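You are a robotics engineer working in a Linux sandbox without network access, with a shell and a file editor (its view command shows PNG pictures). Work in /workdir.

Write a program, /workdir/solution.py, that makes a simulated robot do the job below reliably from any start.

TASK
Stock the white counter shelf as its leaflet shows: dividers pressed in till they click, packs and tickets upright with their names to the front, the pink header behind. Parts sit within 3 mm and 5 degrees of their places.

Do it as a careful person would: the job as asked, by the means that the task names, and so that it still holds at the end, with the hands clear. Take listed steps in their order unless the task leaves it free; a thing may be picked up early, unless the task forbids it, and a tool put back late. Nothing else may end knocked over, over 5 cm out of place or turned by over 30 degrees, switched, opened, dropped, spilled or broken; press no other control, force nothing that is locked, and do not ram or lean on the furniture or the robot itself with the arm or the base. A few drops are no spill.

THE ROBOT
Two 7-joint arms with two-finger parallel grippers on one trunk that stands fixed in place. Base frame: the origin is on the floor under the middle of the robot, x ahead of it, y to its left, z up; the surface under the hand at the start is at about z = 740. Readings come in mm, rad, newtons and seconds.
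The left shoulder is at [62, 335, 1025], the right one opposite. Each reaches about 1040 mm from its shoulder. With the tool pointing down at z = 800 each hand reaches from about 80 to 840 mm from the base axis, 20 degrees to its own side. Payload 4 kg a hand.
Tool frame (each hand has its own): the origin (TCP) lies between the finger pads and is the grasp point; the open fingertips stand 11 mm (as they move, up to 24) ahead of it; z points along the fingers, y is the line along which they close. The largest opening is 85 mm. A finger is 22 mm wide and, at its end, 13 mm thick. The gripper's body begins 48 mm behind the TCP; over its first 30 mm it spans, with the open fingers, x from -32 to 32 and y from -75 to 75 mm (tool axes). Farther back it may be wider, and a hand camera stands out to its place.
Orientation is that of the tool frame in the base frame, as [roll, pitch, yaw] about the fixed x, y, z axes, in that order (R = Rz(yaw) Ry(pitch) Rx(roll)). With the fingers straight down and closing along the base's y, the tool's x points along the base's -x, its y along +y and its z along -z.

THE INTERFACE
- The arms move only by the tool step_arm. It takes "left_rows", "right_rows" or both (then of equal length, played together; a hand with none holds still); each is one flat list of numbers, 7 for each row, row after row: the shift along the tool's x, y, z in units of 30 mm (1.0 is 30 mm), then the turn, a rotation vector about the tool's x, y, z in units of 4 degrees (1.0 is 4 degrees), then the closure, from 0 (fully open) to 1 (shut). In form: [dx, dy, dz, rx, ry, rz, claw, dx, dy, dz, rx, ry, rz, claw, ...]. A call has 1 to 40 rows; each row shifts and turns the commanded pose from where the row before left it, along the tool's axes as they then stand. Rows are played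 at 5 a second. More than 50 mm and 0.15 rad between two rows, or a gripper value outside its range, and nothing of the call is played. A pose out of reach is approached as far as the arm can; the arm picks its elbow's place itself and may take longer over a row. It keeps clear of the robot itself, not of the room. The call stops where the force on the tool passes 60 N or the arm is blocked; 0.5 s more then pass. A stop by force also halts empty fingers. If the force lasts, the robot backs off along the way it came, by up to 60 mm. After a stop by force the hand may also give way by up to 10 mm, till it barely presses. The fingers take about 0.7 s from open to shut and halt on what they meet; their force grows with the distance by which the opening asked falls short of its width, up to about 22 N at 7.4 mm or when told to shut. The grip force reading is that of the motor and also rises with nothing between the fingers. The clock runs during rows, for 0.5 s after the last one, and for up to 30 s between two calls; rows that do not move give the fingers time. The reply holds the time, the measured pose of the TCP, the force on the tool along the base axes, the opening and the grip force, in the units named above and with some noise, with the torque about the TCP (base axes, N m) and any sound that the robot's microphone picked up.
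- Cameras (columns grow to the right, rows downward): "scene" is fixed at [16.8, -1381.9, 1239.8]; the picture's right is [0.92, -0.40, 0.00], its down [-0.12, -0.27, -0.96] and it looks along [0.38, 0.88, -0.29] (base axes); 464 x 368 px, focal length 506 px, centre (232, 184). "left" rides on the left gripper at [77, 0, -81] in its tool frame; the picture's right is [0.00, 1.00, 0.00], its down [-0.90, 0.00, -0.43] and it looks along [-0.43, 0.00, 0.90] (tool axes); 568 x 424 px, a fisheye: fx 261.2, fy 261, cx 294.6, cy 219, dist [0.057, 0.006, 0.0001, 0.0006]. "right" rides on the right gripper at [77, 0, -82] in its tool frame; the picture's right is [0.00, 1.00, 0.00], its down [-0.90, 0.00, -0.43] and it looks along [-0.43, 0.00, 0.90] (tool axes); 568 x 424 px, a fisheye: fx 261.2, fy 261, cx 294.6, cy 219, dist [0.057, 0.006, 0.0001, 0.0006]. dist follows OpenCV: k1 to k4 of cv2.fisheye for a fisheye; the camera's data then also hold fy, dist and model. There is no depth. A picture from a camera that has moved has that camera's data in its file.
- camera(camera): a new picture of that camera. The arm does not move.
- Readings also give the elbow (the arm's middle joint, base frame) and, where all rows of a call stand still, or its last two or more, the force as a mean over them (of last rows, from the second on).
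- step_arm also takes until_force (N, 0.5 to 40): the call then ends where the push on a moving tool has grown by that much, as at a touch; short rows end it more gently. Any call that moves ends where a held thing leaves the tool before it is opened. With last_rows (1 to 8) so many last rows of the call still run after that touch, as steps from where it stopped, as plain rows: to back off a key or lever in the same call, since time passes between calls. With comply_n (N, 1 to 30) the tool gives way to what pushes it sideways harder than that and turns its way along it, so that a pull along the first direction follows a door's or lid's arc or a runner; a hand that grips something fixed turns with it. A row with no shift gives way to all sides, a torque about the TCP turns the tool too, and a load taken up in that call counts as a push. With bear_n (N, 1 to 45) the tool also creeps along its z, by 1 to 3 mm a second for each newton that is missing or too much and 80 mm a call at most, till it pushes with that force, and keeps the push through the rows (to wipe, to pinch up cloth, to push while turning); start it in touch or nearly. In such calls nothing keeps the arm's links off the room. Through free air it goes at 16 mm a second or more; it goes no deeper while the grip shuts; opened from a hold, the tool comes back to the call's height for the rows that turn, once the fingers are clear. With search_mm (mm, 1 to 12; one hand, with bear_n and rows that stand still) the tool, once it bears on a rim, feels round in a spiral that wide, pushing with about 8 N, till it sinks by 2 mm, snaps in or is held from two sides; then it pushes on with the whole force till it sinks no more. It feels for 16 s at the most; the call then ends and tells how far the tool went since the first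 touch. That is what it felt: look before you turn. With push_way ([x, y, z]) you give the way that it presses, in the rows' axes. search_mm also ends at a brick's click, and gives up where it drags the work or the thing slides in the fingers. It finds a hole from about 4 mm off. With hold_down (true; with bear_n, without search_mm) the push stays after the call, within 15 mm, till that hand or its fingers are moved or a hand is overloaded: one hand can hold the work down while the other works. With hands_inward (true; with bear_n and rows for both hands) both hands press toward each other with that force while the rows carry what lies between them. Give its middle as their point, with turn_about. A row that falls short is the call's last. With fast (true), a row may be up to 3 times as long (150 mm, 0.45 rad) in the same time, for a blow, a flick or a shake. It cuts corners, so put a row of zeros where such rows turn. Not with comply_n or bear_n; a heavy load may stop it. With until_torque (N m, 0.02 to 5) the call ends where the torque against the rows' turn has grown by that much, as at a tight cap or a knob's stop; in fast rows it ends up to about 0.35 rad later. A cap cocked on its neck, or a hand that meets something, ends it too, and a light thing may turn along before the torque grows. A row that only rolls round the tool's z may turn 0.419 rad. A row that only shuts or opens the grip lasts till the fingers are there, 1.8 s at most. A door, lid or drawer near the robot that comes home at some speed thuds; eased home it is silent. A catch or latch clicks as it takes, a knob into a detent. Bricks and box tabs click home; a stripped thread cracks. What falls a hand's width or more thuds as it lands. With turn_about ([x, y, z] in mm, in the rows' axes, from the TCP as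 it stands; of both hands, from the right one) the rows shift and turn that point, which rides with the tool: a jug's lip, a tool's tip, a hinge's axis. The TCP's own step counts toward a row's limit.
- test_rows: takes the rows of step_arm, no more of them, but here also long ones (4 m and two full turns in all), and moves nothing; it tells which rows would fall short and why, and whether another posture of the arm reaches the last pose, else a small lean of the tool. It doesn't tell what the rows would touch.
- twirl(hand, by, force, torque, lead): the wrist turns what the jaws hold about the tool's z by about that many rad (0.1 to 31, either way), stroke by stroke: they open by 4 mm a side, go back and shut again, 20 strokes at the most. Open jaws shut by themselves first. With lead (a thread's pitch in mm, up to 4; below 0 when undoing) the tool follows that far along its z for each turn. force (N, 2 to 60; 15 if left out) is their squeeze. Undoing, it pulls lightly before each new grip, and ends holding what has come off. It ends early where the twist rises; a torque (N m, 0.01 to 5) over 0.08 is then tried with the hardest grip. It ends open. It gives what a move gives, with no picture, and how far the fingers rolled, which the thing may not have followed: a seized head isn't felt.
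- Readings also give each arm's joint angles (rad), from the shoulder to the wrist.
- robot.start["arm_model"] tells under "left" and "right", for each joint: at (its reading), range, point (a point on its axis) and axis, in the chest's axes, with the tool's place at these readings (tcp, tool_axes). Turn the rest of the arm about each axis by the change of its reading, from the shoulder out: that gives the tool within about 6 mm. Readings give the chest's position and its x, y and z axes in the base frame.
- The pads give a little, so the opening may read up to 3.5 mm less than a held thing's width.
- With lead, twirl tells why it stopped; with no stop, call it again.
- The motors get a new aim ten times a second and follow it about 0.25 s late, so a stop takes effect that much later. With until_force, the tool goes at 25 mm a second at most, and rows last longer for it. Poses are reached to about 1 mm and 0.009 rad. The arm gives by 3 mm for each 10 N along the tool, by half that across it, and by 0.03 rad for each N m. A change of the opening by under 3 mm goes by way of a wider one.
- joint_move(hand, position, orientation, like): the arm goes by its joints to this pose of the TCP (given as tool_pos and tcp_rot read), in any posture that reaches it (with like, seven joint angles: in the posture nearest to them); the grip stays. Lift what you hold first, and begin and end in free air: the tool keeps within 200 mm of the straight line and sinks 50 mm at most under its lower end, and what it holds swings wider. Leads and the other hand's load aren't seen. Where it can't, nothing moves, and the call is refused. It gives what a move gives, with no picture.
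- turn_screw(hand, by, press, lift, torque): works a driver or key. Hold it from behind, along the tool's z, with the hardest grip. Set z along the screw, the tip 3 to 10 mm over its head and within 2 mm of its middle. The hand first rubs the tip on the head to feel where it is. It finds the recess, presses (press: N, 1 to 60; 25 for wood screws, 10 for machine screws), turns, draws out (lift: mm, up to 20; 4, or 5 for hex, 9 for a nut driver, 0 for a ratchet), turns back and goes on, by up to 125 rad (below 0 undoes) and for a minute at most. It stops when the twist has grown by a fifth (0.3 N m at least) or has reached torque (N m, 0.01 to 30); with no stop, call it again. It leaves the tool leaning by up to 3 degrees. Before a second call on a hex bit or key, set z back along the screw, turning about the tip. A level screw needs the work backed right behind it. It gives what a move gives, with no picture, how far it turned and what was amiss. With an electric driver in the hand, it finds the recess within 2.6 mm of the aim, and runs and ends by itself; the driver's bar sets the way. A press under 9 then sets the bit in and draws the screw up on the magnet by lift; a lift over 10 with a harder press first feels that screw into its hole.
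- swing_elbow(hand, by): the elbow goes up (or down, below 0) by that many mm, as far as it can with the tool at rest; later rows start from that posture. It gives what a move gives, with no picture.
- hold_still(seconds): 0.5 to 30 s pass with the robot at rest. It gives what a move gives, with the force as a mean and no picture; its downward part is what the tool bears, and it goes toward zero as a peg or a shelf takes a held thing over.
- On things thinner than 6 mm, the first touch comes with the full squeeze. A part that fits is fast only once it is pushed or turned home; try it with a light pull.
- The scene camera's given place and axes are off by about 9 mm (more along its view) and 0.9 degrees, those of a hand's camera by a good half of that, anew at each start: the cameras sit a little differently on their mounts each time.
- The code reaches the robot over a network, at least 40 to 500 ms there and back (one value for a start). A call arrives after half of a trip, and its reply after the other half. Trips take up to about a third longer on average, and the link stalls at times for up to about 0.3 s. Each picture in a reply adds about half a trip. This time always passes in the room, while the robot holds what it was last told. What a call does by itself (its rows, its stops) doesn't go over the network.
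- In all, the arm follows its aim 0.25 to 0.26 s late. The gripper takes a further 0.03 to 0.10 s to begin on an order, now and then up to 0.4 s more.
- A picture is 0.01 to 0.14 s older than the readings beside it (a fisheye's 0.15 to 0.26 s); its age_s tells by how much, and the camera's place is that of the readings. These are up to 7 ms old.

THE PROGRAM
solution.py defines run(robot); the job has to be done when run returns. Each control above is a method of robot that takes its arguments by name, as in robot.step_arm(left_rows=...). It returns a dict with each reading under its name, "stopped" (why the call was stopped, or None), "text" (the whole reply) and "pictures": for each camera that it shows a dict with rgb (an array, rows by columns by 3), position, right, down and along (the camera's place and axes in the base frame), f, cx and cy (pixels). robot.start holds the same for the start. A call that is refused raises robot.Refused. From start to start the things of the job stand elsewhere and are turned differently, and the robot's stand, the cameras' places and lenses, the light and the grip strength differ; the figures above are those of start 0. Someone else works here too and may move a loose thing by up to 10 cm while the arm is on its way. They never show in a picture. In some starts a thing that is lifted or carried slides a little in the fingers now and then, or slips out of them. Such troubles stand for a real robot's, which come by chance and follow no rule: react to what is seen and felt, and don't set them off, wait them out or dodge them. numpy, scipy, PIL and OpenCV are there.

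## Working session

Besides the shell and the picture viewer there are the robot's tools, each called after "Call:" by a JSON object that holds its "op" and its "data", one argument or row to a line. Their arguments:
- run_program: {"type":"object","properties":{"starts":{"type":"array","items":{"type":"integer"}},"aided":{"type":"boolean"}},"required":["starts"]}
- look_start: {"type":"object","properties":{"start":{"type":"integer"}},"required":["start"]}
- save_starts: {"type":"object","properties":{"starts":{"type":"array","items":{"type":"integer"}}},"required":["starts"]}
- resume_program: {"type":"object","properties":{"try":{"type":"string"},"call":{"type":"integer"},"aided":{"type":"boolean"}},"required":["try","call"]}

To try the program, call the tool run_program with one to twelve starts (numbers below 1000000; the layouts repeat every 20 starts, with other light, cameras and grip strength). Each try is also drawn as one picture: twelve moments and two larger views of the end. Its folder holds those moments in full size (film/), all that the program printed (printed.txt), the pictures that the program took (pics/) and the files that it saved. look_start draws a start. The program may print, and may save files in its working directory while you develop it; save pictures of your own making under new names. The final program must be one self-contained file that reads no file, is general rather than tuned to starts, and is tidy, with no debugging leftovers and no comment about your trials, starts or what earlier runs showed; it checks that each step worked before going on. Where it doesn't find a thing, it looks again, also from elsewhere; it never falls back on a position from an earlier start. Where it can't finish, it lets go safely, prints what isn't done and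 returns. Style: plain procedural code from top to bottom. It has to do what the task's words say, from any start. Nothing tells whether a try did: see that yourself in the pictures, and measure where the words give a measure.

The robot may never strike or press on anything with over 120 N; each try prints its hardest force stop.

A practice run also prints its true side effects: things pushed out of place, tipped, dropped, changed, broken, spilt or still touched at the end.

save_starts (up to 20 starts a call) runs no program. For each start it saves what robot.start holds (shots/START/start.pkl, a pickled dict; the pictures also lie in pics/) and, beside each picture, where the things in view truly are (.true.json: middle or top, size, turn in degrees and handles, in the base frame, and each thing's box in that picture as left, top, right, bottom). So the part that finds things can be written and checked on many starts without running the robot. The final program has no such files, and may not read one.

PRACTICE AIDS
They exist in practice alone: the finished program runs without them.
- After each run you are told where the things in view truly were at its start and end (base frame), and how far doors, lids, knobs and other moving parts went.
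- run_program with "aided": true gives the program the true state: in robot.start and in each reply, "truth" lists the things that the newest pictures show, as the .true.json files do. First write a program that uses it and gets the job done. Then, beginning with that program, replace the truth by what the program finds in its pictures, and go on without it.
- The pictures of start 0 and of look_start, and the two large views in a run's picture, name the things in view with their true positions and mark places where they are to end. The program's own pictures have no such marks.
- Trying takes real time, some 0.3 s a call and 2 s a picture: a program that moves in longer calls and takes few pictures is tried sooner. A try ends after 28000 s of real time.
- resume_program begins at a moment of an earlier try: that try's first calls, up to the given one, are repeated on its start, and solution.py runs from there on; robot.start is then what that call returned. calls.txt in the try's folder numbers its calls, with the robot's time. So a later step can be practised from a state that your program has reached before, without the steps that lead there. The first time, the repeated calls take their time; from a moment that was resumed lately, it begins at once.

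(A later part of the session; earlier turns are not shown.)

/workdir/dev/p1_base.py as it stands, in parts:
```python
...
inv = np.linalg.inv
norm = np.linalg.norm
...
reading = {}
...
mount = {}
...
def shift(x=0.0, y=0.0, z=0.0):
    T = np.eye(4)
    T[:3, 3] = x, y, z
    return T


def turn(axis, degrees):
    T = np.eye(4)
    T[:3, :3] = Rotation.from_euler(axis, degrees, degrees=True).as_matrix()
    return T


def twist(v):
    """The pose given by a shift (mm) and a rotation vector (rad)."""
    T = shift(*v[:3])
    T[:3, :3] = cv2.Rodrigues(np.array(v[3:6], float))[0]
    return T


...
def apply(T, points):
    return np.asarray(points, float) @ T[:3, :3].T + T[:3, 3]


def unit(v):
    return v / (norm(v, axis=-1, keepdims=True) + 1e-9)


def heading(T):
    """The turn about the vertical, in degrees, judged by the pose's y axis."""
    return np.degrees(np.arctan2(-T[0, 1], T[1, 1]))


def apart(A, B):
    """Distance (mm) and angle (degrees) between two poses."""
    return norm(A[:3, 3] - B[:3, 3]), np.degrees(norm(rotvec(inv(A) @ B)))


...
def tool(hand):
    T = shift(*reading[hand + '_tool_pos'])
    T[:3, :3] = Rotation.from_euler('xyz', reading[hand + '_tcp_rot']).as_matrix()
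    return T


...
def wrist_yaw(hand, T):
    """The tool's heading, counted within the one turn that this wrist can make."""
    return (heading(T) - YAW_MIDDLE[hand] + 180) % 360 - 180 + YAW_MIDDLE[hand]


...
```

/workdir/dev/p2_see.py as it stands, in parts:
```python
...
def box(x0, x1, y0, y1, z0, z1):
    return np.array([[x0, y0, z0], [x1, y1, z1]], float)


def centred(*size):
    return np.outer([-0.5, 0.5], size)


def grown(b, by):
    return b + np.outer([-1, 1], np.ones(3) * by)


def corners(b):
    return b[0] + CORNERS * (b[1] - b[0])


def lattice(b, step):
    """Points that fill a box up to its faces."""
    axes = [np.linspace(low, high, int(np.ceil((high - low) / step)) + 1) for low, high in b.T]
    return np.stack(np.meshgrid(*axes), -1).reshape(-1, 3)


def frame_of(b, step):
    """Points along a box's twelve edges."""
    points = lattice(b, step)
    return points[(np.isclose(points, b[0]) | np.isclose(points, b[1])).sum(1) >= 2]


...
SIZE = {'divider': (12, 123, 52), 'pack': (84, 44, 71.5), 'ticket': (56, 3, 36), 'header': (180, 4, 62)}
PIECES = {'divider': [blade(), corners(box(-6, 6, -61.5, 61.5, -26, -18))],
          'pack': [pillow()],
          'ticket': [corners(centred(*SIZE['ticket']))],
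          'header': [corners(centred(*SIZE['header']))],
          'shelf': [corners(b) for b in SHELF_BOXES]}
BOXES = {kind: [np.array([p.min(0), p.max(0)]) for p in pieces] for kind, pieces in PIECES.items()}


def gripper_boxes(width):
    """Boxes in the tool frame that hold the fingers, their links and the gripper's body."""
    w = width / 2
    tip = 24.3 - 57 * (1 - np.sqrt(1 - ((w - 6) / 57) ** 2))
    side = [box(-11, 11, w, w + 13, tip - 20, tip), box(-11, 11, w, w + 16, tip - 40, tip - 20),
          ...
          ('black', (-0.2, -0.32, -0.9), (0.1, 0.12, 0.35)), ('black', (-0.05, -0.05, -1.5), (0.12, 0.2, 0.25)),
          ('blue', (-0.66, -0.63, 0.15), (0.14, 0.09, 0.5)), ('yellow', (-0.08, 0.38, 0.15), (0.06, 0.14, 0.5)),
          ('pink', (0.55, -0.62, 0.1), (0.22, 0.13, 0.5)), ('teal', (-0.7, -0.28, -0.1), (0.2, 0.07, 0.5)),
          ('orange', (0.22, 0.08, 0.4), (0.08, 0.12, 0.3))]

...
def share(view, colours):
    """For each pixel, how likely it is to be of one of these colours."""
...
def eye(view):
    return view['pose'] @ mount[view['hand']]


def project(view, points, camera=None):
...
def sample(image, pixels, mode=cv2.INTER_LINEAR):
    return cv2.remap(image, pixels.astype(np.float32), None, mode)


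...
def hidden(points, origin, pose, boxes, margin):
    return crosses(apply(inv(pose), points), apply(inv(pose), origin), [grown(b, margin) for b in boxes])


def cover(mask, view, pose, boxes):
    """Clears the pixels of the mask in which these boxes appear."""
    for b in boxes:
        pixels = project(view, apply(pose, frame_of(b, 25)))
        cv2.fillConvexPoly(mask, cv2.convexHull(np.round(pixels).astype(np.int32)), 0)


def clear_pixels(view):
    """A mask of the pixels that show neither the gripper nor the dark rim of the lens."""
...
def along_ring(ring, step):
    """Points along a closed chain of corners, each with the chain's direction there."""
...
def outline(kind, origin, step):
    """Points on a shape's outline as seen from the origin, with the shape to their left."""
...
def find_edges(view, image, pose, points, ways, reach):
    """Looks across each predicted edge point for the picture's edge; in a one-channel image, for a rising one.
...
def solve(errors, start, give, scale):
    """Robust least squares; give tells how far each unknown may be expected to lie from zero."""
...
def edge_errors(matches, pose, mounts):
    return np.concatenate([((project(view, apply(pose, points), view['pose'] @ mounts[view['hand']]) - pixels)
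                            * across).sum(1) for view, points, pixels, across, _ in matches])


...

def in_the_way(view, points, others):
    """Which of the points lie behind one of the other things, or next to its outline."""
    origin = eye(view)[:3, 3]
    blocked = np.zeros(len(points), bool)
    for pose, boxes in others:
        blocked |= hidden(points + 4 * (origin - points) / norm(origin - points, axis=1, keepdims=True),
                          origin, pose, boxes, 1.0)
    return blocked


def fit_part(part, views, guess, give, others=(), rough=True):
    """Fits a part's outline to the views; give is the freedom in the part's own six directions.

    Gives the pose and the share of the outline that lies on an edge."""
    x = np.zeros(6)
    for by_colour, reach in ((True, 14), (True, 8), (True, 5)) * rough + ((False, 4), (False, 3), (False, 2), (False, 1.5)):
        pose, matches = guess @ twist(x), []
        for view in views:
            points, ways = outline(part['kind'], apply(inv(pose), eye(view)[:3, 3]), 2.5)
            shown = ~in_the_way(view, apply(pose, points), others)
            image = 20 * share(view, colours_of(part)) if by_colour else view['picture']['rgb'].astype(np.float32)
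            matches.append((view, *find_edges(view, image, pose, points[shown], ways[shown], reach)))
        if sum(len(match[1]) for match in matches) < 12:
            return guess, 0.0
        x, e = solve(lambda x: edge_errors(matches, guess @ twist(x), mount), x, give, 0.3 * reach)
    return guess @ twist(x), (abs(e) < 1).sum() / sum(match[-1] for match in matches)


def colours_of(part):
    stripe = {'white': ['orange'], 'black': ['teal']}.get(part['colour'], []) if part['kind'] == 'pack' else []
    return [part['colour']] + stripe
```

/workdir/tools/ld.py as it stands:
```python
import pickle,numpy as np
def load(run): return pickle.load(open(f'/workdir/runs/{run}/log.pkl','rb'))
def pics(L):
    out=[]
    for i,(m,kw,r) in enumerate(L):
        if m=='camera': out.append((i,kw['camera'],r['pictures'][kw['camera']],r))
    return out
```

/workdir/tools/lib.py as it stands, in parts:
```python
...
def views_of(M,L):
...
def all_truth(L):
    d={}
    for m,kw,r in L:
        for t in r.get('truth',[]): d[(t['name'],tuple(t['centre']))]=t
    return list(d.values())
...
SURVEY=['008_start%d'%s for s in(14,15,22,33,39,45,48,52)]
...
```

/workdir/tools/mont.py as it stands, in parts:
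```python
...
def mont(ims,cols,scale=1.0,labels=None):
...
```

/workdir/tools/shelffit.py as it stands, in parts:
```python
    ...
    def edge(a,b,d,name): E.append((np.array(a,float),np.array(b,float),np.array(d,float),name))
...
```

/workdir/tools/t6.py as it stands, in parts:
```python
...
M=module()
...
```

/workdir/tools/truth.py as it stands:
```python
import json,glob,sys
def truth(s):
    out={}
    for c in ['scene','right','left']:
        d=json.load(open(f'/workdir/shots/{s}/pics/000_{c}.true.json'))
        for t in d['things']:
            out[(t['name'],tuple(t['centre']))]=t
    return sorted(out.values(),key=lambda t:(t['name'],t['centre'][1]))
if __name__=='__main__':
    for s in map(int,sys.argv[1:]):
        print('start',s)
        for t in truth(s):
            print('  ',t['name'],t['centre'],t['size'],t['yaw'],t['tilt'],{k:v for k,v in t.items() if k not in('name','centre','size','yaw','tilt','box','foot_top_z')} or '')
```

View /workdir/view/a.png

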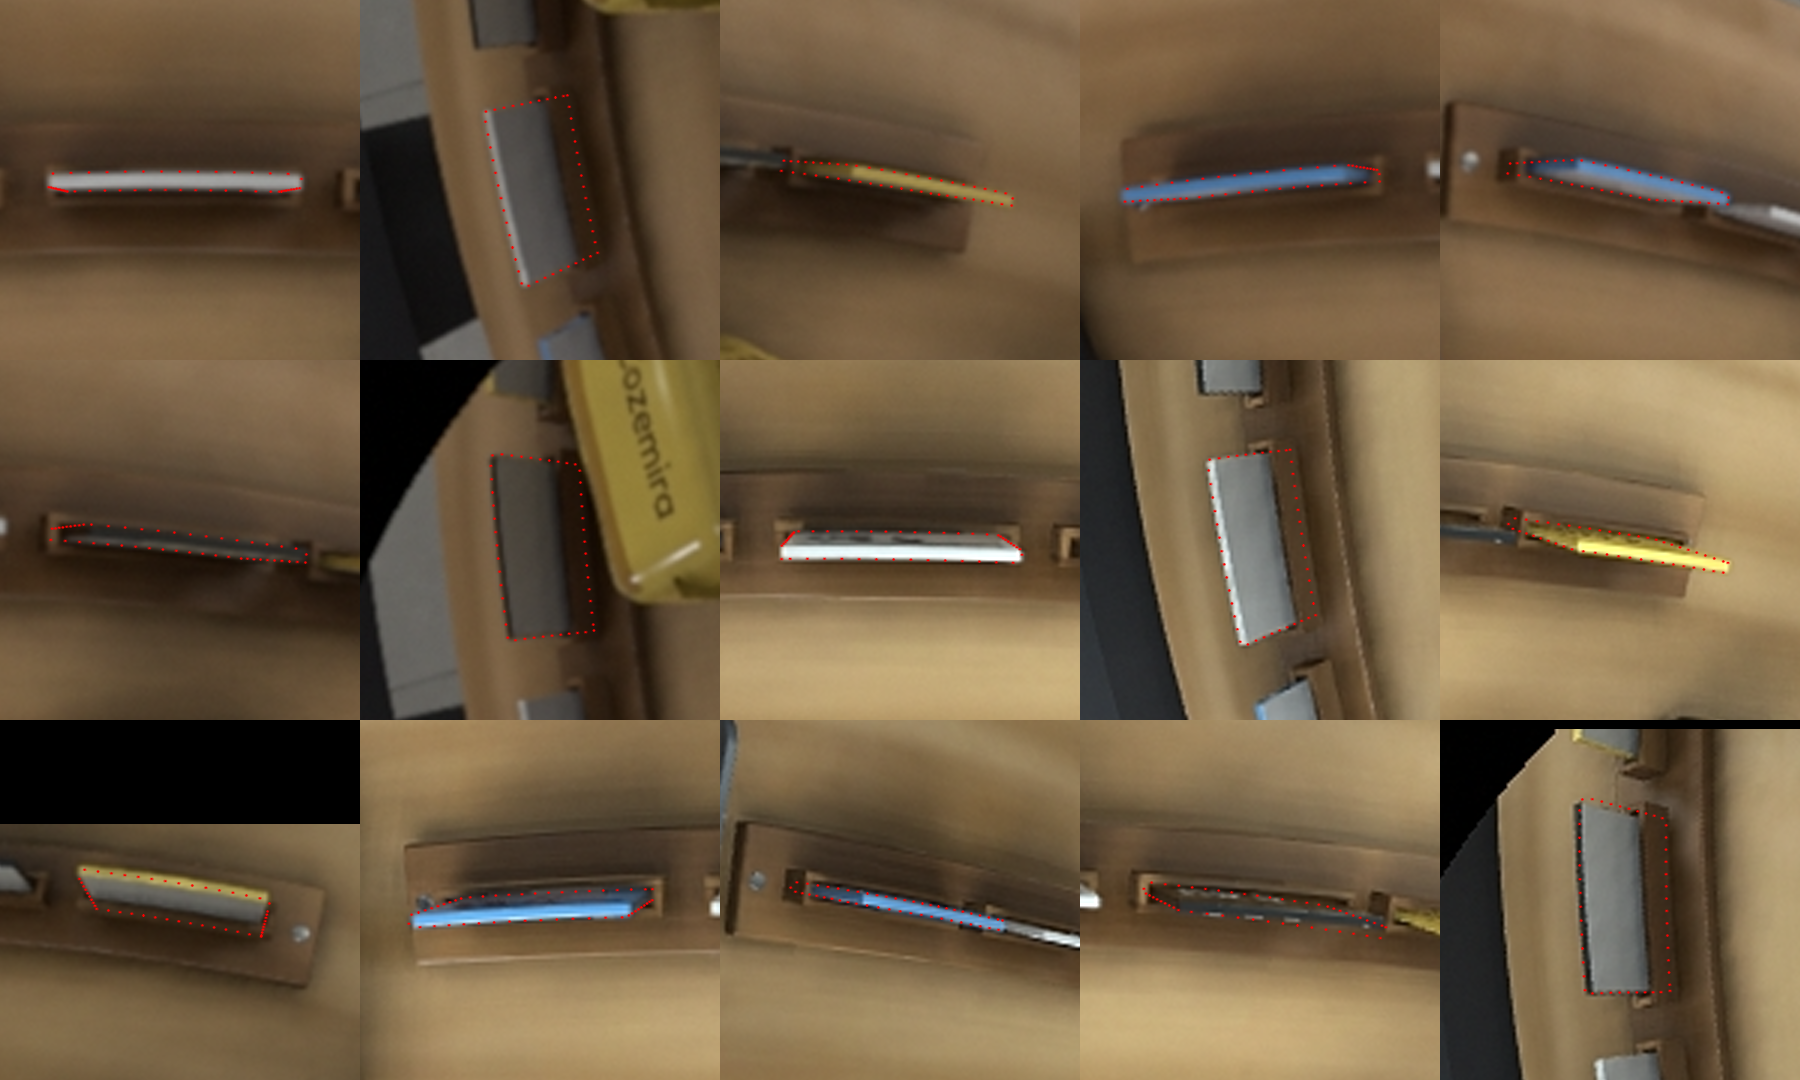

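```bash
cd /workdir && python - <<'E'
s=open('dev/p2_see.py').read()
a=s.index('def in_the_way')
s=s[:a]+'''def in_the_way(view, points, others):
    """Which of the points lie behind one of the other things, or next to its outline."""
    origin = eye(view)[:3, 3]
    blocked = np.zeros(len(points), bool)
    for other in others:
        if norm(other['pose'][:2, 3] - points[:, :2], axis=1).min(initial=1e9) < 320:
            blocked |= hidden(points + 2 * unit(origin - points), origin, other['pose'], BOXES[other['kind']], 1.0)
    return blocked


def colours_of(part):
    return [part['colour']] + ([STRIPES[part['colour']]] if part['kind'] == 'pack' else [])


def fit_part(part, views, guess, give, others=(), rough=True):
    """Fits a part's outline to the views; give is its freedom along and about its own axes.

    Gives the pose and the share of the outline that lies on an edge."""
    x = np.zeros(6)
    for by_colour, reach in ((True, 12), (True, 7), (True, 4)) * rough + ((False, 4), (False, 3), (False, 2), (False, 1.5)):
        pose, matches = guess @ twist(x), []
        for view in views:
            origin = apply(inv(pose), eye(view)[:3, 3])
            contours = [(*outline(part['kind'], origin, 2.5), colours_of(part))]
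            if part['kind'] == 'pack' and unit(origin - STRIPE[0])[2] > 0.4:
                contours.append((*along_ring(STRIPE, 1.5), colours_of(part)[1:]))
            for points, ways, colours in contours:
                shown = ~in_the_way(view, apply(pose, points), others)
                image = 20 * share(view, colours) if by_colour else view['picture']['rgb'].astype(np.float32)
                matches.append((view, *find_edges(view, image, pose, points[shown], ways[shown], reach)))
        if sum(len(match[1]) for match in matches) < 12:
            return guess, 0.0
        x, e = solve(lambda x: edge_errors(matches, guess @ twist(x), mount), x, give, 0.3 * reach)
    return guess @ twist(x), (abs(e) < 1).sum() / sum(match[-1] for match in matches)


# Searching by colour. A pose scores by how much more of the colour lies inside its outline than around it.

def colour_maps(thing, views, others):
    """For each view the thing's colour, and which pixels count: not those of known things of that colour."""
    maps = []
    for view in views:
        counts = clear_pixels(view).copy()
        for other in others:
            if other['colour'] == thing['colour']:
                cover(counts, view, other['pose'], [grown(b, 1.5) for b in BOXES[other['kind']]])
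        maps.append((view, np.dstack([share(view, colours_of(thing)) * counts, counts])))
    return maps


def mean_colour(maps, poses, points, half=None):
    """The colour's mean at these points for each pose, and in how many views they show.

    With half, the points lie on the edges of a box of that half size, and only its outline counts."""
    placed = points @ poses[:, :3, :3].transpose(0, 2, 1) + poses[:, None, :3, 3]
    total = np.zeros((len(poses), 2))
    for view, image in maps:
        values = sample(image, project(view, placed))
        if half is not None:
            origin = np.einsum('nij,ni->nj', poses[:, :3, :3], eye(view)[:3, 3] - poses[:, :3, 3])
            facing = np.isclose(abs(points), half) & (np.sign(points) * origin[:, None] > half)
            values *= (facing.sum(2) == 1)[..., None]
        total += values.mean(1)
    return total[:, 0] / (total[:, 1] + 1e-6), total[:, 1]


def contrast(maps, kind, poses):
    core = centred(*CORE[kind])
    step = max(CORE[kind]) / 4
    inside, shown = mean_colour(maps, poses, lattice(core * 0.88, step))
    around, _ = mean_colour(maps, poses, frame_of(grown(core, 5), step), core[1] + 5)
    return (inside - around) * np.minimum(1, shown / min(2.0, 0.7 * len(maps)))


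def jiggled(poses, reach, tilt):
    """The poses, each moved at random over the table; with tilt also up and down and out of level."""
    steps = CHANCE.normal(size=(len(poses), 6)) * reach * np.array([1, 1, tilt, tilt / 40, tilt / 40, 1 / 40])
    moved = poses.copy()
    moved[:, :3, 3] += steps[:, :3]
    moved[:, :3, :3] = Rotation.from_rotvec(steps[:, 3:]).as_matrix() @ poses[:, :3, :3]
    return moved


def search(thing, views, others, spots, rests, tilt=0, count=4):
    """The best matching poses, with their scores, among these ways to rest on these spots."""
    maps, seeds = colour_maps(thing, views, others), []
    for height in {round(rest[2, 3], 1) for rest in rests}:
        centres = np.array([shift(x, y, z + height) for x, y, z in spots])
        colour, shown = mean_colour(maps, centres, corners(centred(2, 2, 2)))
        likely = np.argsort(-colour * np.minimum(1, shown / min(2.0, 0.7 * len(maps))))[:SEEDS // len(rests)]
        seeds += [centres[likely] @ shift(z=-height) @ rest for rest in rests if round(rest[2, 3], 1) == height]
    seeds = np.concatenate(seeds)
    scores, found = contrast(maps, thing['kind'], seeds), []
    for _ in range(count):
        pose = seeds[scores.argmax()]
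        scores[(norm(seeds[:, :3, 3] - pose[:3, 3], axis=1) < 20) & (abs(seeds[:, :3, :3] * pose[:3, :3]).sum(1).min(1) > 0.8)] = -1
        for reach in (5, 3.5, 2.5, 1.5, 1):
            tries = np.r_[pose[None], jiggled(np.tile(pose, (80, 1, 1)), reach, tilt)]
            score = contrast(maps, thing['kind'], tries)
            pose = tries[score.argmax()]
        found.append((score.max(), pose))
    return sorted(found, key=lambda item: -item[0])


def stripe_to_front(part, views, pose, flips):
    """Of the ways in which a pack can fill this pose, the one that puts its stripe where the views show it."""
    maps = [(view, np.dstack([share(view, colours_of(part)[1:]) * clear_pixels(view), clear_pixels(view)])) for view in views]
    line, scores = lattice(box(-30, 30, -14, -11.5, 35.3, 35.3), 2.5), []
    for flip in flips:
        facing = [item for item in maps if unit(apply(inv(pose @ flip), eye(item[0])[:3, 3]) - STRIPE[0])[2] > 0.25]
        means = [mean_colour(facing, (pose @ flip @ shift(y=y))[None], line)[0][0] for y in (-2, 0, 2, 8)]
        scores.append(max(means[:3]) - means[3])
    return pose @ flips[np.argmax(scores)], np.diff(np.sort(scores))[-1]
'''
s=s.replace("""          ('orange', (0.22, 0.08, 0.4), (0.08, 0.12, 0.3))]""","""          ('orange', (0.2, 0.03, 0.25), (0.06, 0.1, 0.35)), ('ochre', (0.04, 0.39, 0.05), (0.04, 0.12, 0.4))]
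STRIPES = {'white': 'orange', 'yellow': 'ochre', 'blue': 'white', 'black': 'teal'}""").replace("('yellow', (-0.08, 0.38, 0.15), (0.06, 0.14, 0.5))","('yellow', (-0.1, 0.38, 0.2), (0.05, 0.14, 0.5))")
s=s.replace("""BOXES = {kind: [np.array([p.min(0), p.max(0)]) for p in pieces] for kind, pieces in PIECES.items()}
""","""BOXES = {kind: [np.array([p.min(0), p.max(0)]) for p in pieces] for kind, pieces in PIECES.items()}
BOXES['pack'] = [centred(*SIZE['pack'])]
CORE = {'divider': (5, 123, 52), 'pack': (72, 41, 68), 'ticket': (56, 3, 36), 'header': (180, 4, 62), 'shelf': (392, 150, 56)}
STRIPE = np.array([[-34, -15.6, 34.7], [34, -15.6, 34.7], [34, -9.8, 35.7], [-34, -9.8, 35.7]])
CHANCE = np.random.default_rng(0)
SEEDS = 9000
""")
open('dev/p2_see.py','w').write(s)
E
cat > tools/t9.py <<'E'
from t6 import *
import time
def spots(c,dx,dy,step): return M.lattice(M.box(c[0]-dx,c[0]+dx,c[1]-dy,c[1]+dy,740,740),step)
for run in SURVEY[:int(sys.argv[1])]:
    L=load(run);V=views_of(M,L);S,mt=pickle.load(open(f'/workdir/runs/{run}/cal.pkl','rb'))
    t0=time.time()
    sh=dict(kind='shelf',colour='white')
    f=M.search(sh,V[:2],[],spots((550,-130),200,300,12),[M.turn('z',a)@M.shift(z=28) for a in range(-130,-49,10)])
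    print(run,'shelf',[(round(s,2),(M.inv(S)@T)[:2,3].round(),round(M.heading(M.inv(S)@T),1)) for s,T in f[:3]],round(time.time()-t0,1))
    M.mount.update(mt)
    P=[p for p in map(tpart,all_truth(L)) if p]
    known=[dict(sh,pose=S)]
    for kind,colour,side in [('pack',c,s) for s in(1,-1) for c in M.LANES]+[('divider','black',0)]*3+[('header','pink',0)]:
        t0=time.time()
        p=dict(kind=kind,colour=colour)
        vs=[V[i] for i in {1:(1,10,11,12),-1:(0,13,14,18),0:(1,2,8,9)}[side]]
        sp=spots(S[:2,3]+[0,-330*side],240,170,7) if side else spots(S[:2,3]+[-190,-100],110,350,6)
        z=M.SIZE[kind][2]/2+8*(kind=='header')
        f=M.search(p,vs,known,sp,[M.turn('z',a)@M.shift(z=z) for a in range(0,180,12)])
        T=f[0][1];m=0
        if kind=='pack': T,m=M.stripe_to_front(p,vs,T,[np.eye(4),M.turn('z',180)])
        T0=T
        T,q=M.fit_part(p,vs,T,[10,10,0,0,0,.2],known)
        c=[x for x in P if x['kind']==kind and x['colour']==colour]
        D=min([M.inv(x['pose'])@T for x in c],key=lambda D:np.linalg.norm(D[:3,3]))
        print('  ',kind,colour,[round(s,2) for s,_ in f],'flip',round(m,2),'fitmove',np.round(M.apart(T0,T),1),'q',round(q,2),D[:2,3].round(1),round(M.heading(D),1),round(time.time()-t0,1))
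        known.append(dict(p,pose=T))
E
cd tools; python t9.py 4 | sed 's/np.float64//g;s/array//g'
```

```text
008_start14 shelf [((0.58), ([-7., -5.]), (0.0)), ((0.48), ([15., -5.]), (-0.5)), ((0.47), ([172.,  -2.]), (1.4))] 0.6
   pack white [(0.89), (0.89), (0.83), (0.54)] flip 0.62 fitmove [2.8 0.6] q 0.87 [1.  0.5] 0.6 2.0
   pack yellow [(0.8), (0.72), (0.68), (0.59)] flip 0.15 fitmove [2.4 3.8] q 0.82 [-0.4 -0.6] -0.4 1.5
   pack blue [(0.97), (0.97), (0.95), (0.84)] flip 0.9 fitmove [0.4 1.2] q 0.91 [ 0.1 -0.9] 0.7 1.5
   pack black [(0.61), (0.6), (0.6), (0.46)] flip 0.56 fitmove [5.3 4.7] q 0.72 [-1.4 -0.7] -0.5 1.6
   pack white [(0.86), (0.86), (0.86), (0.63)] flip 0.2 fitmove [ 2.3 15.5] q 0.82 [ 1.5 -1.8] -0.5 1.9
   pack yellow [(0.9), (0.9), (0.79), (0.59)] flip 0.62 fitmove [2.1 2.1] q 0.86 [ 0.6 -2.8] 0.3 1.5
   pack blue [(0.96), (0.91), (0.81), (0.81)] flip 0.69 fitmove [0.4 1.4] q 0.9 [ 2.5 -0.8] -0.7 1.5
   pack black [(0.76), (0.76), (0.66), (0.6)] flip 0.98 fitmove [0.7 1. ] q 0.8 [-0.8  2. ] -0.4 1.4
   divider black [(0.84), (0.75), (0.68), (0.61)] flip 0 fitmove [4.1 0.3] q 0.75 [ 0.6 -0.6] -179.2 1.1
   divider black [(0.75), (0.69), (0.68), (0.57)] flip 0 fitmove [3.3 0.2] q 0.8 [ 0.7 -0.3] -180.0 0.8
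   divider black [(0.68), (0.52), (0.51), (0.37)] flip 0 fitmove [3.3 0.4] q 0.82 [ 92.5 -37.2] 162.3 0.8
   header pink [(0.96), (0.94), (0.77), (0.64)] flip 0 fitmove [13.9  0.5] q 0.83 [-1.9  0.6] 179.9 0.8
008_start15 shelf [((0.54), ([2., 1.]), (3.3)), ((0.52), ([-3., -4.]), (5.6)), ((0.46), ([-22., -55.]), (1.1))] 0.5
   pack white [(0.9), (0.9), (0.84), (0.59)] flip 0.76 fitmove [0.6 0.1] q 0.92 [-0.   0.6] -0.4 2.0
   pack yellow [(0.87), (0.87), (0.71), (0.63)] flip 0.2 fitmove [1.6 5. ] q 0.75 [ 0.1 -1. ] -0.6 1.5
   pack blue [(0.9), (0.9), (0.86), (0.61)] flip 0.63 fitmove [0.5 0.2] q 0.9 [0.9 0.5] -0.2 1.6
   pack black [(0.68), (0.66), (0.63), (0.45)] flip 0.49 fitmove [2.2 9.8] q 0.77 [0.9 0.1] -0.1 1.4
   pack white [(0.86), (0.86), (0.79), (0.55)] flip 0.7 fitmove [0.7 0.3] q 0.9 [ 1.3 -1.5] 0.3 1.8
   pack yellow [(0.95), (0.95), (0.95), (0.91)] flip 0.91 fitmove [0.7 0.9] q 0.94 [ 2.3 -0.4] -0.2 1.4
   pack blue [(0.94), (0.94), (0.94), (0.83)] flip 0.83 fitmove [1.9 2.6] q 0.91 [-1.5  0.7] 0.8 1.5
   pack black [(0.76), (0.76), (0.67), (0.66)] flip 0.88 fitmove [3.1 7.2] q 0.82 [-1.5  0.2] 0.0 1.4
   divider black [(0.86), (0.71), (0.64), (0.64)] flip 0 fitmove [3.  0.4] q 0.73 [-0.2  0.8] 179.5 1.2
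   divider black [(0.71), (0.65), (0.56), (0.51)] flip 0 fitmove [0.9 0.3] q 0.81 [63.  14.5] -167.5 0.8
   divider black [(0.65), (0.57), (0.51), (0.48)] flip 0 fitmove [7.9 0.4] q 0.85 [-0.4 -1.1] -179.8 0.8
   header pink [(0.94), (0.75), (0.74), (0.67)] flip 0 fitmove [10.1  0.4] q 0.91 [-0.2  0.8] 179.9 0.8
008_start22 shelf [((0.52), ([2., 1.]), (-4.6)), ((0.5), ([  8., -43.]), (-0.4)), ((0.48), ([ 8., 11.]), (3.5))] 0.5
   pack white [(0.89), (0.88), (0.7), (0.7)] flip 0.74 fitmove [1.8 0.9] q 0.96 [0.2 0.2] -0.3 1.8
   pack yellow [(0.83), (0.83), (0.79), (0.58)] flip 0.25 fitmove [1.  2.1] q 0.81 [0.3 0. ] -0.7 1.4
   pack blue [(0.9), (0.87), (0.84), (0.65)] flip 0.91 fitmove [1.  1.7] q 0.9 [-0.2 -0.2] 0.5 1.4
   pack black [(0.64), (0.63), (0.63), (0.62)] flip 0.72 fitmove [3.4 9.9] q 0.88 [ 0.4 -0.1] 0.6 1.4
   pack white [(0.85), (0.85), (0.85), (0.85)] flip 0.58 fitmove [5.6 1.3] q 0.92 [ 1.6 -0.8] 0.8 1.8
   pack yellow [(0.94), (0.94), (0.86), (0.51)] flip 0.42 fitmove [0.6 0.1] q 0.83 [-0.7 -0. ] 0.3 1.5
   pack blue [(0.91), (0.86), (0.82), (0.73)] flip 0.61 fitmove [1.1 1.9] q 0.93 [-0.  -1.3] 0.2 1.5
   pack black [(0.69), (0.69), (0.67), (0.62)] flip 0.83 fitmove [2.8 2.6] q 0.73 [ 0.4 -1.4] 0.5 1.5
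   divider black [(0.86), (0.84), (0.84), (0.74)] flip 0 fitmove [1.5 0.2] q 0.76 [ 72.3 -14.5] 176.3 1.1
   divider black [(0.84), (0.84), (0.74), (0.6)] flip 0 fitmove [4.2 0.1] q 0.81 [-0.4 -0.5] -179.7 0.8
   divider black [(0.73), (0.59), (0.44), (0.41)] flip 0 fitmove [0.5 0.6] q 0.86 [0.4 0.4] 180.0 0.8
   header pink [(0.96), (0.79), (0.78), (0.67)] flip 0 fitmove [5.3 0.2] q 0.77 [0.4 0.6] -180.0 0.8
008_start33 shelf [((0.57), ([ 2., -8.]), (0.1)), ((0.54), ([-7., -1.]), (-0.9)), ((0.45), ([26., -8.]), (0.0))] 0.6
   pack white [(0.89), (0.88), (0.85), (0.83)] flip 0.6 fitmove [1.3 3.4] q 0.86 [ 0.1 -0.6] 0.7 2.0
   pack yellow [(0.9), (0.9), (0.9), (0.81)] flip 0.62 fitmove [0.3 0.5] q 0.81 [-0.4 -1. ] -0.5 2.1
   pack blue [(0.87), (0.82), (0.82), (0.8)] flip 0.85 fitmove [1.  0.9] q 0.87 [ 0.2 -0.4] 0.4 2.2
   pack black [(0.69), (0.67), (0.67), (0.66)] flip 0.67 fitmove [1.4 4.8] q 0.72 [ 1.1 -0.9] 0.0 2.2
   pack white [(0.92), (0.92), (0.92), (0.76)] flip 0.71 fitmove [2.4 1. ] q 0.92 [ 0.7 -0.2] -0.4 2.8
   pack yellow [(0.9), (0.9), (0.72), (0.53)] flip 0.89 fitmove [1.8 1.7] q 0.9 [ 0.2 -1.2] -0.2 2.5
   pack blue [(0.96), (0.9), (0.89), (0.79)] flip 0.74 fitmove [1.  0.2] q 0.91 [-1.  -0.4] 0.2 1.7
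   pack black [(0.75), (0.75), (0.75), (0.74)] flip 0.97 fitmove [4.9 2.1] q 0.86 [0.7 1.2] -0.1 1.6
   divider black [(0.79), (0.78), (0.77), (0.65)] flip 0 fitmove [3.3 0.3] q 0.78 [-0.5 -1.1] 179.7 1.4
   divider black [(0.77), (0.77), (0.76), (0.44)] flip 0 fitmove [4.  0.5] q 0.89 [ 46.8 -69.7] 176.6 0.9
   divider black [(0.64), (0.63), (0.52), (0.44)] flip 0 fitmove [0.5 0.1] q 0.76 [ 0.4 -1.4] 179.7 1.0
   header pink [(0.97), (0.96), (0.76), (0.66)] flip 0 fitmove [1.4 0.4] q 0.7 [ 6.8 -1. ] 179.7 0.8
```

```bash
cd /workdir/tools && python - <<'E'
from truth import truth
import numpy as np,pickle
for s in range(20):
    T=truth(s); o=[]
    for t in T:
        if 'pack' in t['name']:
            x,y,_=t['centre']; r=np.linalg.norm([x-62,y+335,806+309.5-1025]); l=np.linalg.norm([x-62,y-335,806+309.5-1025])
            o.append((round(r),round(l),y<-200))
    sh=[t for t in T if 'shelf' in t['name']][0]; x,y,_=sh['centre']
    print(s,'right',sorted(r for r,l,k in o if k),'left by right',sorted(r for r,l,k in o if not k),'by left',max(l for r,l,k in o if not k),'white back',round(np.linalg.norm([x+31-62-60,y+144+335,850+305-1025])),'header',round(np.linalg.norm([x+70-62,y+335,740+160+309.5-1025])),'yticket',[round(np.linalg.norm([t['centre'][0]-62,t['centre'][1]+335,830+309.5-1025])) for t in T if 'yellow lane' in t['name']])
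d=pickle.load(open('../shots/0/start.pkl','rb'));print(d['arm_model']['right'])
E
cd ..; python - <<'E'
import sys;sys.path.insert(0,'tools')
from ld import *
import glob
for run in ['005_start0','005_start1']:
    print(open(f'runs/{run}/printed.txt').read()[:1500])
    break
E
cat dev/x4.py
```

```text
0 right [372, 449, 478, 604] left by right [623, 673, 720, 771] by left 543 white back 543 header 575 yticket [545]
1 right [344, 477, 505, 579] left by right [554, 688, 737, 824] by left 571 white back 579 header 594 yticket [590]
2 right [363, 401, 522, 526] left by right [683, 733, 767, 847] by left 577 white back 600 header 605 yticket [635]
3 right [435, 573, 577, 661] left by right [572, 679, 745, 831] by left 638 white back 603 header 640 yticket [567]
4 right [446, 505, 572, 608] left by right [665, 774, 811, 852] by left 612 white back 628 header 652 yticket [635]
5 right [465, 492, 576, 665] left by right [702, 756, 824, 891] by left 639 white back 632 header 663 yticket [635]
6 right [451, 544, 571, 652] left by right [705, 773, 814, 908] by left 623 white back 657 header 687 yticket [635]
7 right [352, 418, 521, 541] left by right [585, 719, 730, 837] by left 588 white back 554 header 570 yticket [590]
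8 right [414, 433, 559, 575] left by right [648, 753, 756, 854] by left 551 white back 612 header 639 yticket [611]
9 right [349, 379, 472, 643] left by right [561, 727, 734, 817] by left 607 white back 534 header 563 yticket [545]
10 right [344, 401, 488, 491] left by right [645, 709, 714, 801] by left 531 white back 570 header 585 yticket [590]
11 right [363, 499, 510, 616] left by right [485, 617, 637, 756] by left 584 white back 517 header 563 yticket [501]
12 right [453, 552, 610, 645] left by right [619, 713, 753, 850] by left 712 white back 588 header 644 yticket [553]
13 right [369, 435, 459, 530] left by right [578, 661, 667, 712] by left 516 white back 547 header 584 yticket [545]
14 right [436, 480, 567, 658] left by right [623, 751, 764, 906] by left 711 white back 664 header 697 yticket [635]
15 right [363, 456, 496, 596] left by right [627, 701, 705, 773] by left 518 white back 557 header 576 yticket [590]
16 right [331, 382, 523, 597] left by right [661, 742, 763, 803] by left 560 white back 600 header 605 yticket [635]
17 right [388, 492, 530, 642] left by right [616, 722, 752, 881] by left 651 white back 619 header 647 yticket [611]
18 right [364, 457, 552, 557] left by right [590, 668, 684, 777] by left 484 white back 577 header 598 yticket [590]
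19 right [350, 459, 485, 534] left by right [564, 643, 677, 762] by left 618 white back 499 header 542 yticket [501]
{'at': [-0.6182, 0.60144, -1.39207, 1.4193, 0.59079, 1.59488, 2.42112], 'range': [[-3.05433, 3.05433], [-2.19911, 2.19911], [-3.05433, 3.05433], [0.03491, 2.53073], [-3.05433, 3.05433], [-2.04204, 2.04204], [-3.05433, 3.05433]], 'point': [[60.0, -330.0, -128.4], [56.9, -334.4, 0.0], [150.2, -408.6, 173.5], [243.6, -473.6, 350.5], [396.7, -332.3, 359.3], [476.2, -262.3, 361.9], [476.2, -262.1, 194.5]], 'axis': [[0.0, 0.0, 1.0], [0.5795, 0.815, 0.0], [-0.4611, 0.3279, -0.8246], [-0.5583, 0.6151, 0.5568], [-0.7514, -0.6593, -0.0251], [-0.6595, 0.7517, -0.0001], [-0.0008, -0.0006, 1.0]], 'slides': [False, False, False, False, False, False, False], 'tcp': [476.3, -262.0, 52.4], 'tool_axes': [[-1.0, 0.0003, -0.0008], [0.0003, 1.0, 0.0006], [0.0008, 0.0006, -1.0]]}
move right [ 448.1 -202.3  951.3] err [-1.9 -2.3  1.3] [ 0.03 -0.11  0.03] F [1.5, 0.4, 0.2] T [-0.02, 0.0, -0.02] w 85.1 g 0.0 t 2.0 None ["right joints allow a turn about the tool's z of: [5.934, -1.396]"]
[0, 0, -1] 40 {} err [-0.3 -1.7  1.1] [0.03 0.   0.03] 2.8 [0.7, 0.3, -0.4]
[0, 0, -1] 40 {} err [-0.5 -2.   1.1] [0.03 0.   0.03] 3.6 [0.3, 0.4, -0.4]
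[0, 0, -1] 40 {} err [ 0.  -0.9  0. ] [0.03 0.   0.03] 4.4 [0.9, -0.1, -0.2]
[0, 0, -4] 40 {} err [ 0.  -0.6 -0.3] [0.09 0.   0.03] 5.2 [0.5, 0.6, 0.6]
[0, 0, -4] 40 {} err [ 0.1 -0.6  0.4] [0.03 0.   0.03] 6.0 [-0.3, 0.0, 0.3]
[0, 0, -4] 40 {} err [-0.1 -0.9  0.2] [0.03 0.   0.03] 6.8 [0.0, -0.4, 0.3]
[0, 0, -4] 40 {} err [ 0.  -0.9 -0.3] [0.03 0.   0.03] 7.6 [-0.7, 0.0, 0.6]
[0, 0, -10] 40 {} err [ 0.  -1.5 -0.1] [0.03 0.   0.03] 8.4 [-0.4, 1.0, 0.3]
[0, 0, -10] 40 {} err [-0.3 -1.6 -0.5] [0.03 0.   0.03] 9.3 [-0.4, 0.2, -0.7]
[0, 0, -10] 40 {} err [-0.1 -1.4  0.2] [ 0.03 -0.11  0.03] 10.1 [0.3, 0.1, 0.6]
[0, 0, -10] 40 {} err [-0.4 -1.4 -0.3] [0.03 0.   0.09] 10.9 [0.7, 0.0, 0.4]
[0, 0, 10] 40 {} err [-0.1 -1.3  0.3] [ 0.09 -0.11  0.03] 11.7 [-0.1, 0.6, 0.0]
[0, 0, 10] 40 {} err [-0.4 -1.2 -1. ] [ 0.03 -0.11  0.03] 12.5 [0.3, 0.6, 0.2]
[0, 0, 10] 40 {} err [-1.4 -1.5 -1. ] [ 0.03 -0.11  0.03] 13.3 [-0.8, 0.0, 0.4]
[0, 0, 10] 40 {} err [-1.5 -0.9 -1.2] [ 0.09 -0.11  0.03] 14.1 [0.6, -0.1, -0.4]
[0, 0, -40] 40 {} err [-2.2  2.9 -1.7] [0.03 0.11 0.03] 14.9 [0.1, 0.3, 0.8]
[0, 0, 40] 40 {} err [-1.1 -0.7 -1. ] [ 0.09 -0.23 
def run(r):
    begin(r)
    T=r.start['truth']; T=T['things'] if isinstance(T,dict) else T
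    sx,sy=[t for t in T if 'shelf' in t['name']][0]['centre'][:2]
    def go(h,yaw,x,y,z):
        G=pointing_down(x,y,z,yaw); move(h,G); robot.camera(camera=h); note(h,yaw,x,y,z,apart(G,tool(h)),reading[h+'_joint angles'])
    go('left',10,450,250,1020)
    go('right',0,450,-230,1020)
    move('left',pointing_down(330,430,1020,45))
    for yaw,dx,dy,z in((0,0,-110,890),(0,0,90,890),(0,-150,150,880),(-90,-20,100,890),(-180,-50,0,910),(-90,0,-130,900),(-90,-180,-150,890),(0,-130,-90,890),(0,-60,-330,940),(0,110,-350,940),(-90,0,-450,940)):
        go('right',yaw,sx+dx,sy+dy,z)
    move('right',pointing_down(380,-480,1020,-20))
    for yaw,dx,dy,z in((10,-60,350,940),(10,90,330,940),(10,0,130,890),(90,0,150,900),(180,-50,170,910),(90,0,420,940)):
        go('left',yaw,sx+dx,sy+dy,z)
    for h,G in (('left',[pointing_down(900,400,900,90)]),('right',[pointing_down(292,-375,800,-90)]),('right',[pointing_down(400,-375,900,-90),pointing_down(400,-375,900,-200),pointing_down(400,-375,900,-310)]),('right',[pointing_down(500,-375,900,0)])):
        o=robot.test_rows(**{h+'_rows':[float(v) for row in rows_through(h,G) for v in row]}); note({k:v for k,v in o.items() if k not in('truth','pictures')})
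```

```bash
cd /workdir/tools && cat > /tmp/a.py <<'E'
import sys;sys.path.insert(0,'/workdir/tools')
from t6 import *
for run in ['008_start14','008_start39']:
    L=load(run)
    for m,kw,r in L:
        if m=='step_arm':
            h='right' if 'right_rows' in kw else 'left'; M.reading.update(r);T=M.tool(h)
            az=np.degrees(np.arctan2(T[1,3]-(335 if h=='left' else -335),T[0,3]-62))
            if run[-2:]=='14' or h=='left': print(h,T[:3,3].round(),round(M.wrist_yaw(h,T)),round(az),np.degrees(r[h+'_joint angles']).round(), round(M.wrist_yaw(h,T)-az-np.degrees(r[h+'_joint angles'][6])*(1 if h=='right' else -1)))
L=load('010_start0')
for m,kw,r in L:
    if 'snap' in r.get('text',''): print({k:v for k,v in r.items() if k not in('truth','pictures','text')}); print(r['text']); break
ims=[]
for run,i in(('012_start0',70),('008_start14',None),):
    L=load(run)
    P={i:p['rgb'][...,::-1] for i,c,p,r in pics(L)}
    if i: ims.append(P[i][0:230,60:260])
    else:
        k=sorted(P);ims+=[P[k[8]][200:424,160:360],P[k[10]][0:220,150:450]]
cv2.imwrite('/workdir/view/a.png',mont(ims,3,2.2))
E
python /tmp/a.py
```

```text
left [ 450.  250. 1020.] 10 -12 [-13.  17. -32.  94.  10.  72. 149.] 171
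right [ 450. -229. 1021.] 0 15 [-17.  20. -43.  93.  14.  73. 151.] -167
left [ 328.  430. 1019.] 45 20 [-37.  -0. -16. 112.  -0.  68. 156.] 182
right [ 623. -213.  890.] 0 12 [ -5.  48. -35.  70.  27.  69. 150.] -162
right [623. -13. 890.] 0 30 [ 18.  58. -33.  48.  28.  80. 138.] -168
right [474.  46. 880.] 0 43 [ 25.  47. -34.  75.  26.  66. 119.] -162
right [602.  -4. 889.] -90 31 [ 26.  53. -13.  54.  10.  74.  54.] -175
right [ 572. -103.  911.] -180 24 [ 28.  40.   8.  73.  -5.  67. -20.] -184
right [ 622. -233.  900.] -91 10 [  3.  43. -14.  72.  10.  66.  73.] -174
right [ 443. -255.  890.] -90 12 [ -1.  24. -17. 110.   9.  48.  70.] -172
right [ 492. -191.  891.] 0 18 [ -7.  35. -38.  98.  25.  56. 140.] -158
right [ 565. -433.  938.] 0 -11 [-35.  40. -41.  80.  27.  70. 171.] -160
right [ 732. -453.  941.] 0 -10 [-20.  74. -96.  24.  88. 107. 175.] -165
right [ 623. -554.  940.] -90 -21 [-46.  68. -88.  56.  71. 100.  78.] -147
right [ 380. -479. 1022.] -20 -24 [ -75.   56. -111.  101.   51.  101.  123.] -119
left [564. 247. 940.] 10 -10 [ -7.  35. -28.  81.  17.  67. 147.] 167
left [712. 228. 940.] 10 -9 [  2.  57. -24.  36.  20.  89. 153.] 173
left [623.  27. 890.] 10 -29 [ 19.  55. -24.  51.  20.  77. 132.] 170
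left [623.  46. 900.] 90 -27 [23. 51. -8. 54.  7. 76. 60.] 177
left [574.  68. 909.] 180 -28 [ 34.  43.  13.  70. -10.  69. -20.] 187
left [621. 317. 940.] 90 -2 [-4. 39. -9. 70.  6. 71. 84.] 176
left [ 450.  250. 1020.] 10 -12 [  1.  14. -12.  95.   3.  71. 155.] 178
left [ 330.  430. 1020.] 45 20 [-18.  -1.   3. 112.   0.  68. 155.] 181
left [423. 150. 941.] 10 -27 [ 14.  21. -17. 103.   7.  58. 137.] 174
left [573. 132. 940.] 10 -22 [ 13.  39. -15.  72.  10.  70. 142.] 174
left [483. -68. 890.] 10 -44 [ 36.  45. -14.  70.  11.  67. 119.] 173
left [483. -49. 899.] 90 -42 [45. 42.  5. 72. -4. 66. 51.] 184
left [432. -30. 910.] 180 -45 [ 60.  37.  28.  84. -19.  64. -29.] 196
left [482. 222. 942.] 90 -15 [21. 23.  9. 98. -4. 59. 80.] 185
{'stopped': None, 't': 81.1, 'left_tool_pos': [330.0, 429.8, 1021.4], 'left_tcp_rot': [-3.14, -0.002, -2.358], 'left_ft_force': [0.1, 1.3, -0.2], 'left_mean force': [0.34, 0.2, -0.13], 'left_wrist_torque': [0.01, 0.0, -0.01], 'left_gripper_width': 85.1, 'left_grasp_force': 0.0, 'left_joint angles': [-0.276, -0.012, 0.086, 1.957, -0.002, 1.197, 2.719], 'left_elbow': [58.4, 335.2, 1446.6], 'right_tool_pos': [507.1, -152.1, 798.9], 'right_tcp_rot': [-3.141, 0.002, 3.087], 'right_ft_force': [-6.7, -1.0, 4.7], 'right_mean force': [-7.49, -0.44, 4.85], 'right_wrist_torque': [0.0, 0.16, -0.01], 'right_gripper_width': 3.4, 'right_grasp_force': 17.5, 'right_joint angles': [-0.162, 0.946, -0.939, 1.691, 0.897, 0.993, 1.976], 'right_elbow': [390.2, -395.5, 1274.8], "right joints allow a turn about the tool's z of": [6.283, -1.222], 'chest position': [-0.1, 0.2, 1024.9], 'chest axes': [[1.0, 0.0, 0.0002], [0.0, 1.0, 0.0], [-0.0002, 0.0, 1.0]], 'heard': 'snap'}
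t: 81.1
left_tool_pos: [330.0, 429.8, 1021.4]
left_tcp_rot: [-3.14, -0.002, -2.358]
left_ft_force: [0.1, 1.3, -0.2]
left_mean force: [0.34, 0.2, -0.13]
left_wrist_torque: [0.01, 0.0, -0.01]
left_gripper_width: 85.1
left_grasp_force: 0.0
left_joint angles: [-0.276, -0.012, 0.086, 1.957, -0.002, 1.197, 2.719]
left_elbow: [58.4, 335.2, 1446.6]
right_tool_pos: [507.1, -152.1, 798.9]
right_tcp_rot: [-3.141, 0.002, 3.087]
right_ft_force: [-6.7, -1.0, 4.7]
right_mean force: [-7.49, -0.44, 4.85]
right_wrist_torque: [0.0, 0.16, -0.01]
right_gripper_width: 3.4
right_grasp_force: 17.5
right_joint angles: [-0.162, 0.946, -0.939, 1.691, 0.897, 0.993, 1.976]
right_elbow: [390.2, -395.5, 1274.8]
right joints allow a turn about the tool's z of: [6.283, -1.222]
chest position: [-0.1, 0.2, 1024.9]
chest axes: [[1.0, 0.0, 0.0002], [0.0, 1.0, 0.0], [-0.0002, 0.0, 1.0]]
heard: snap
```

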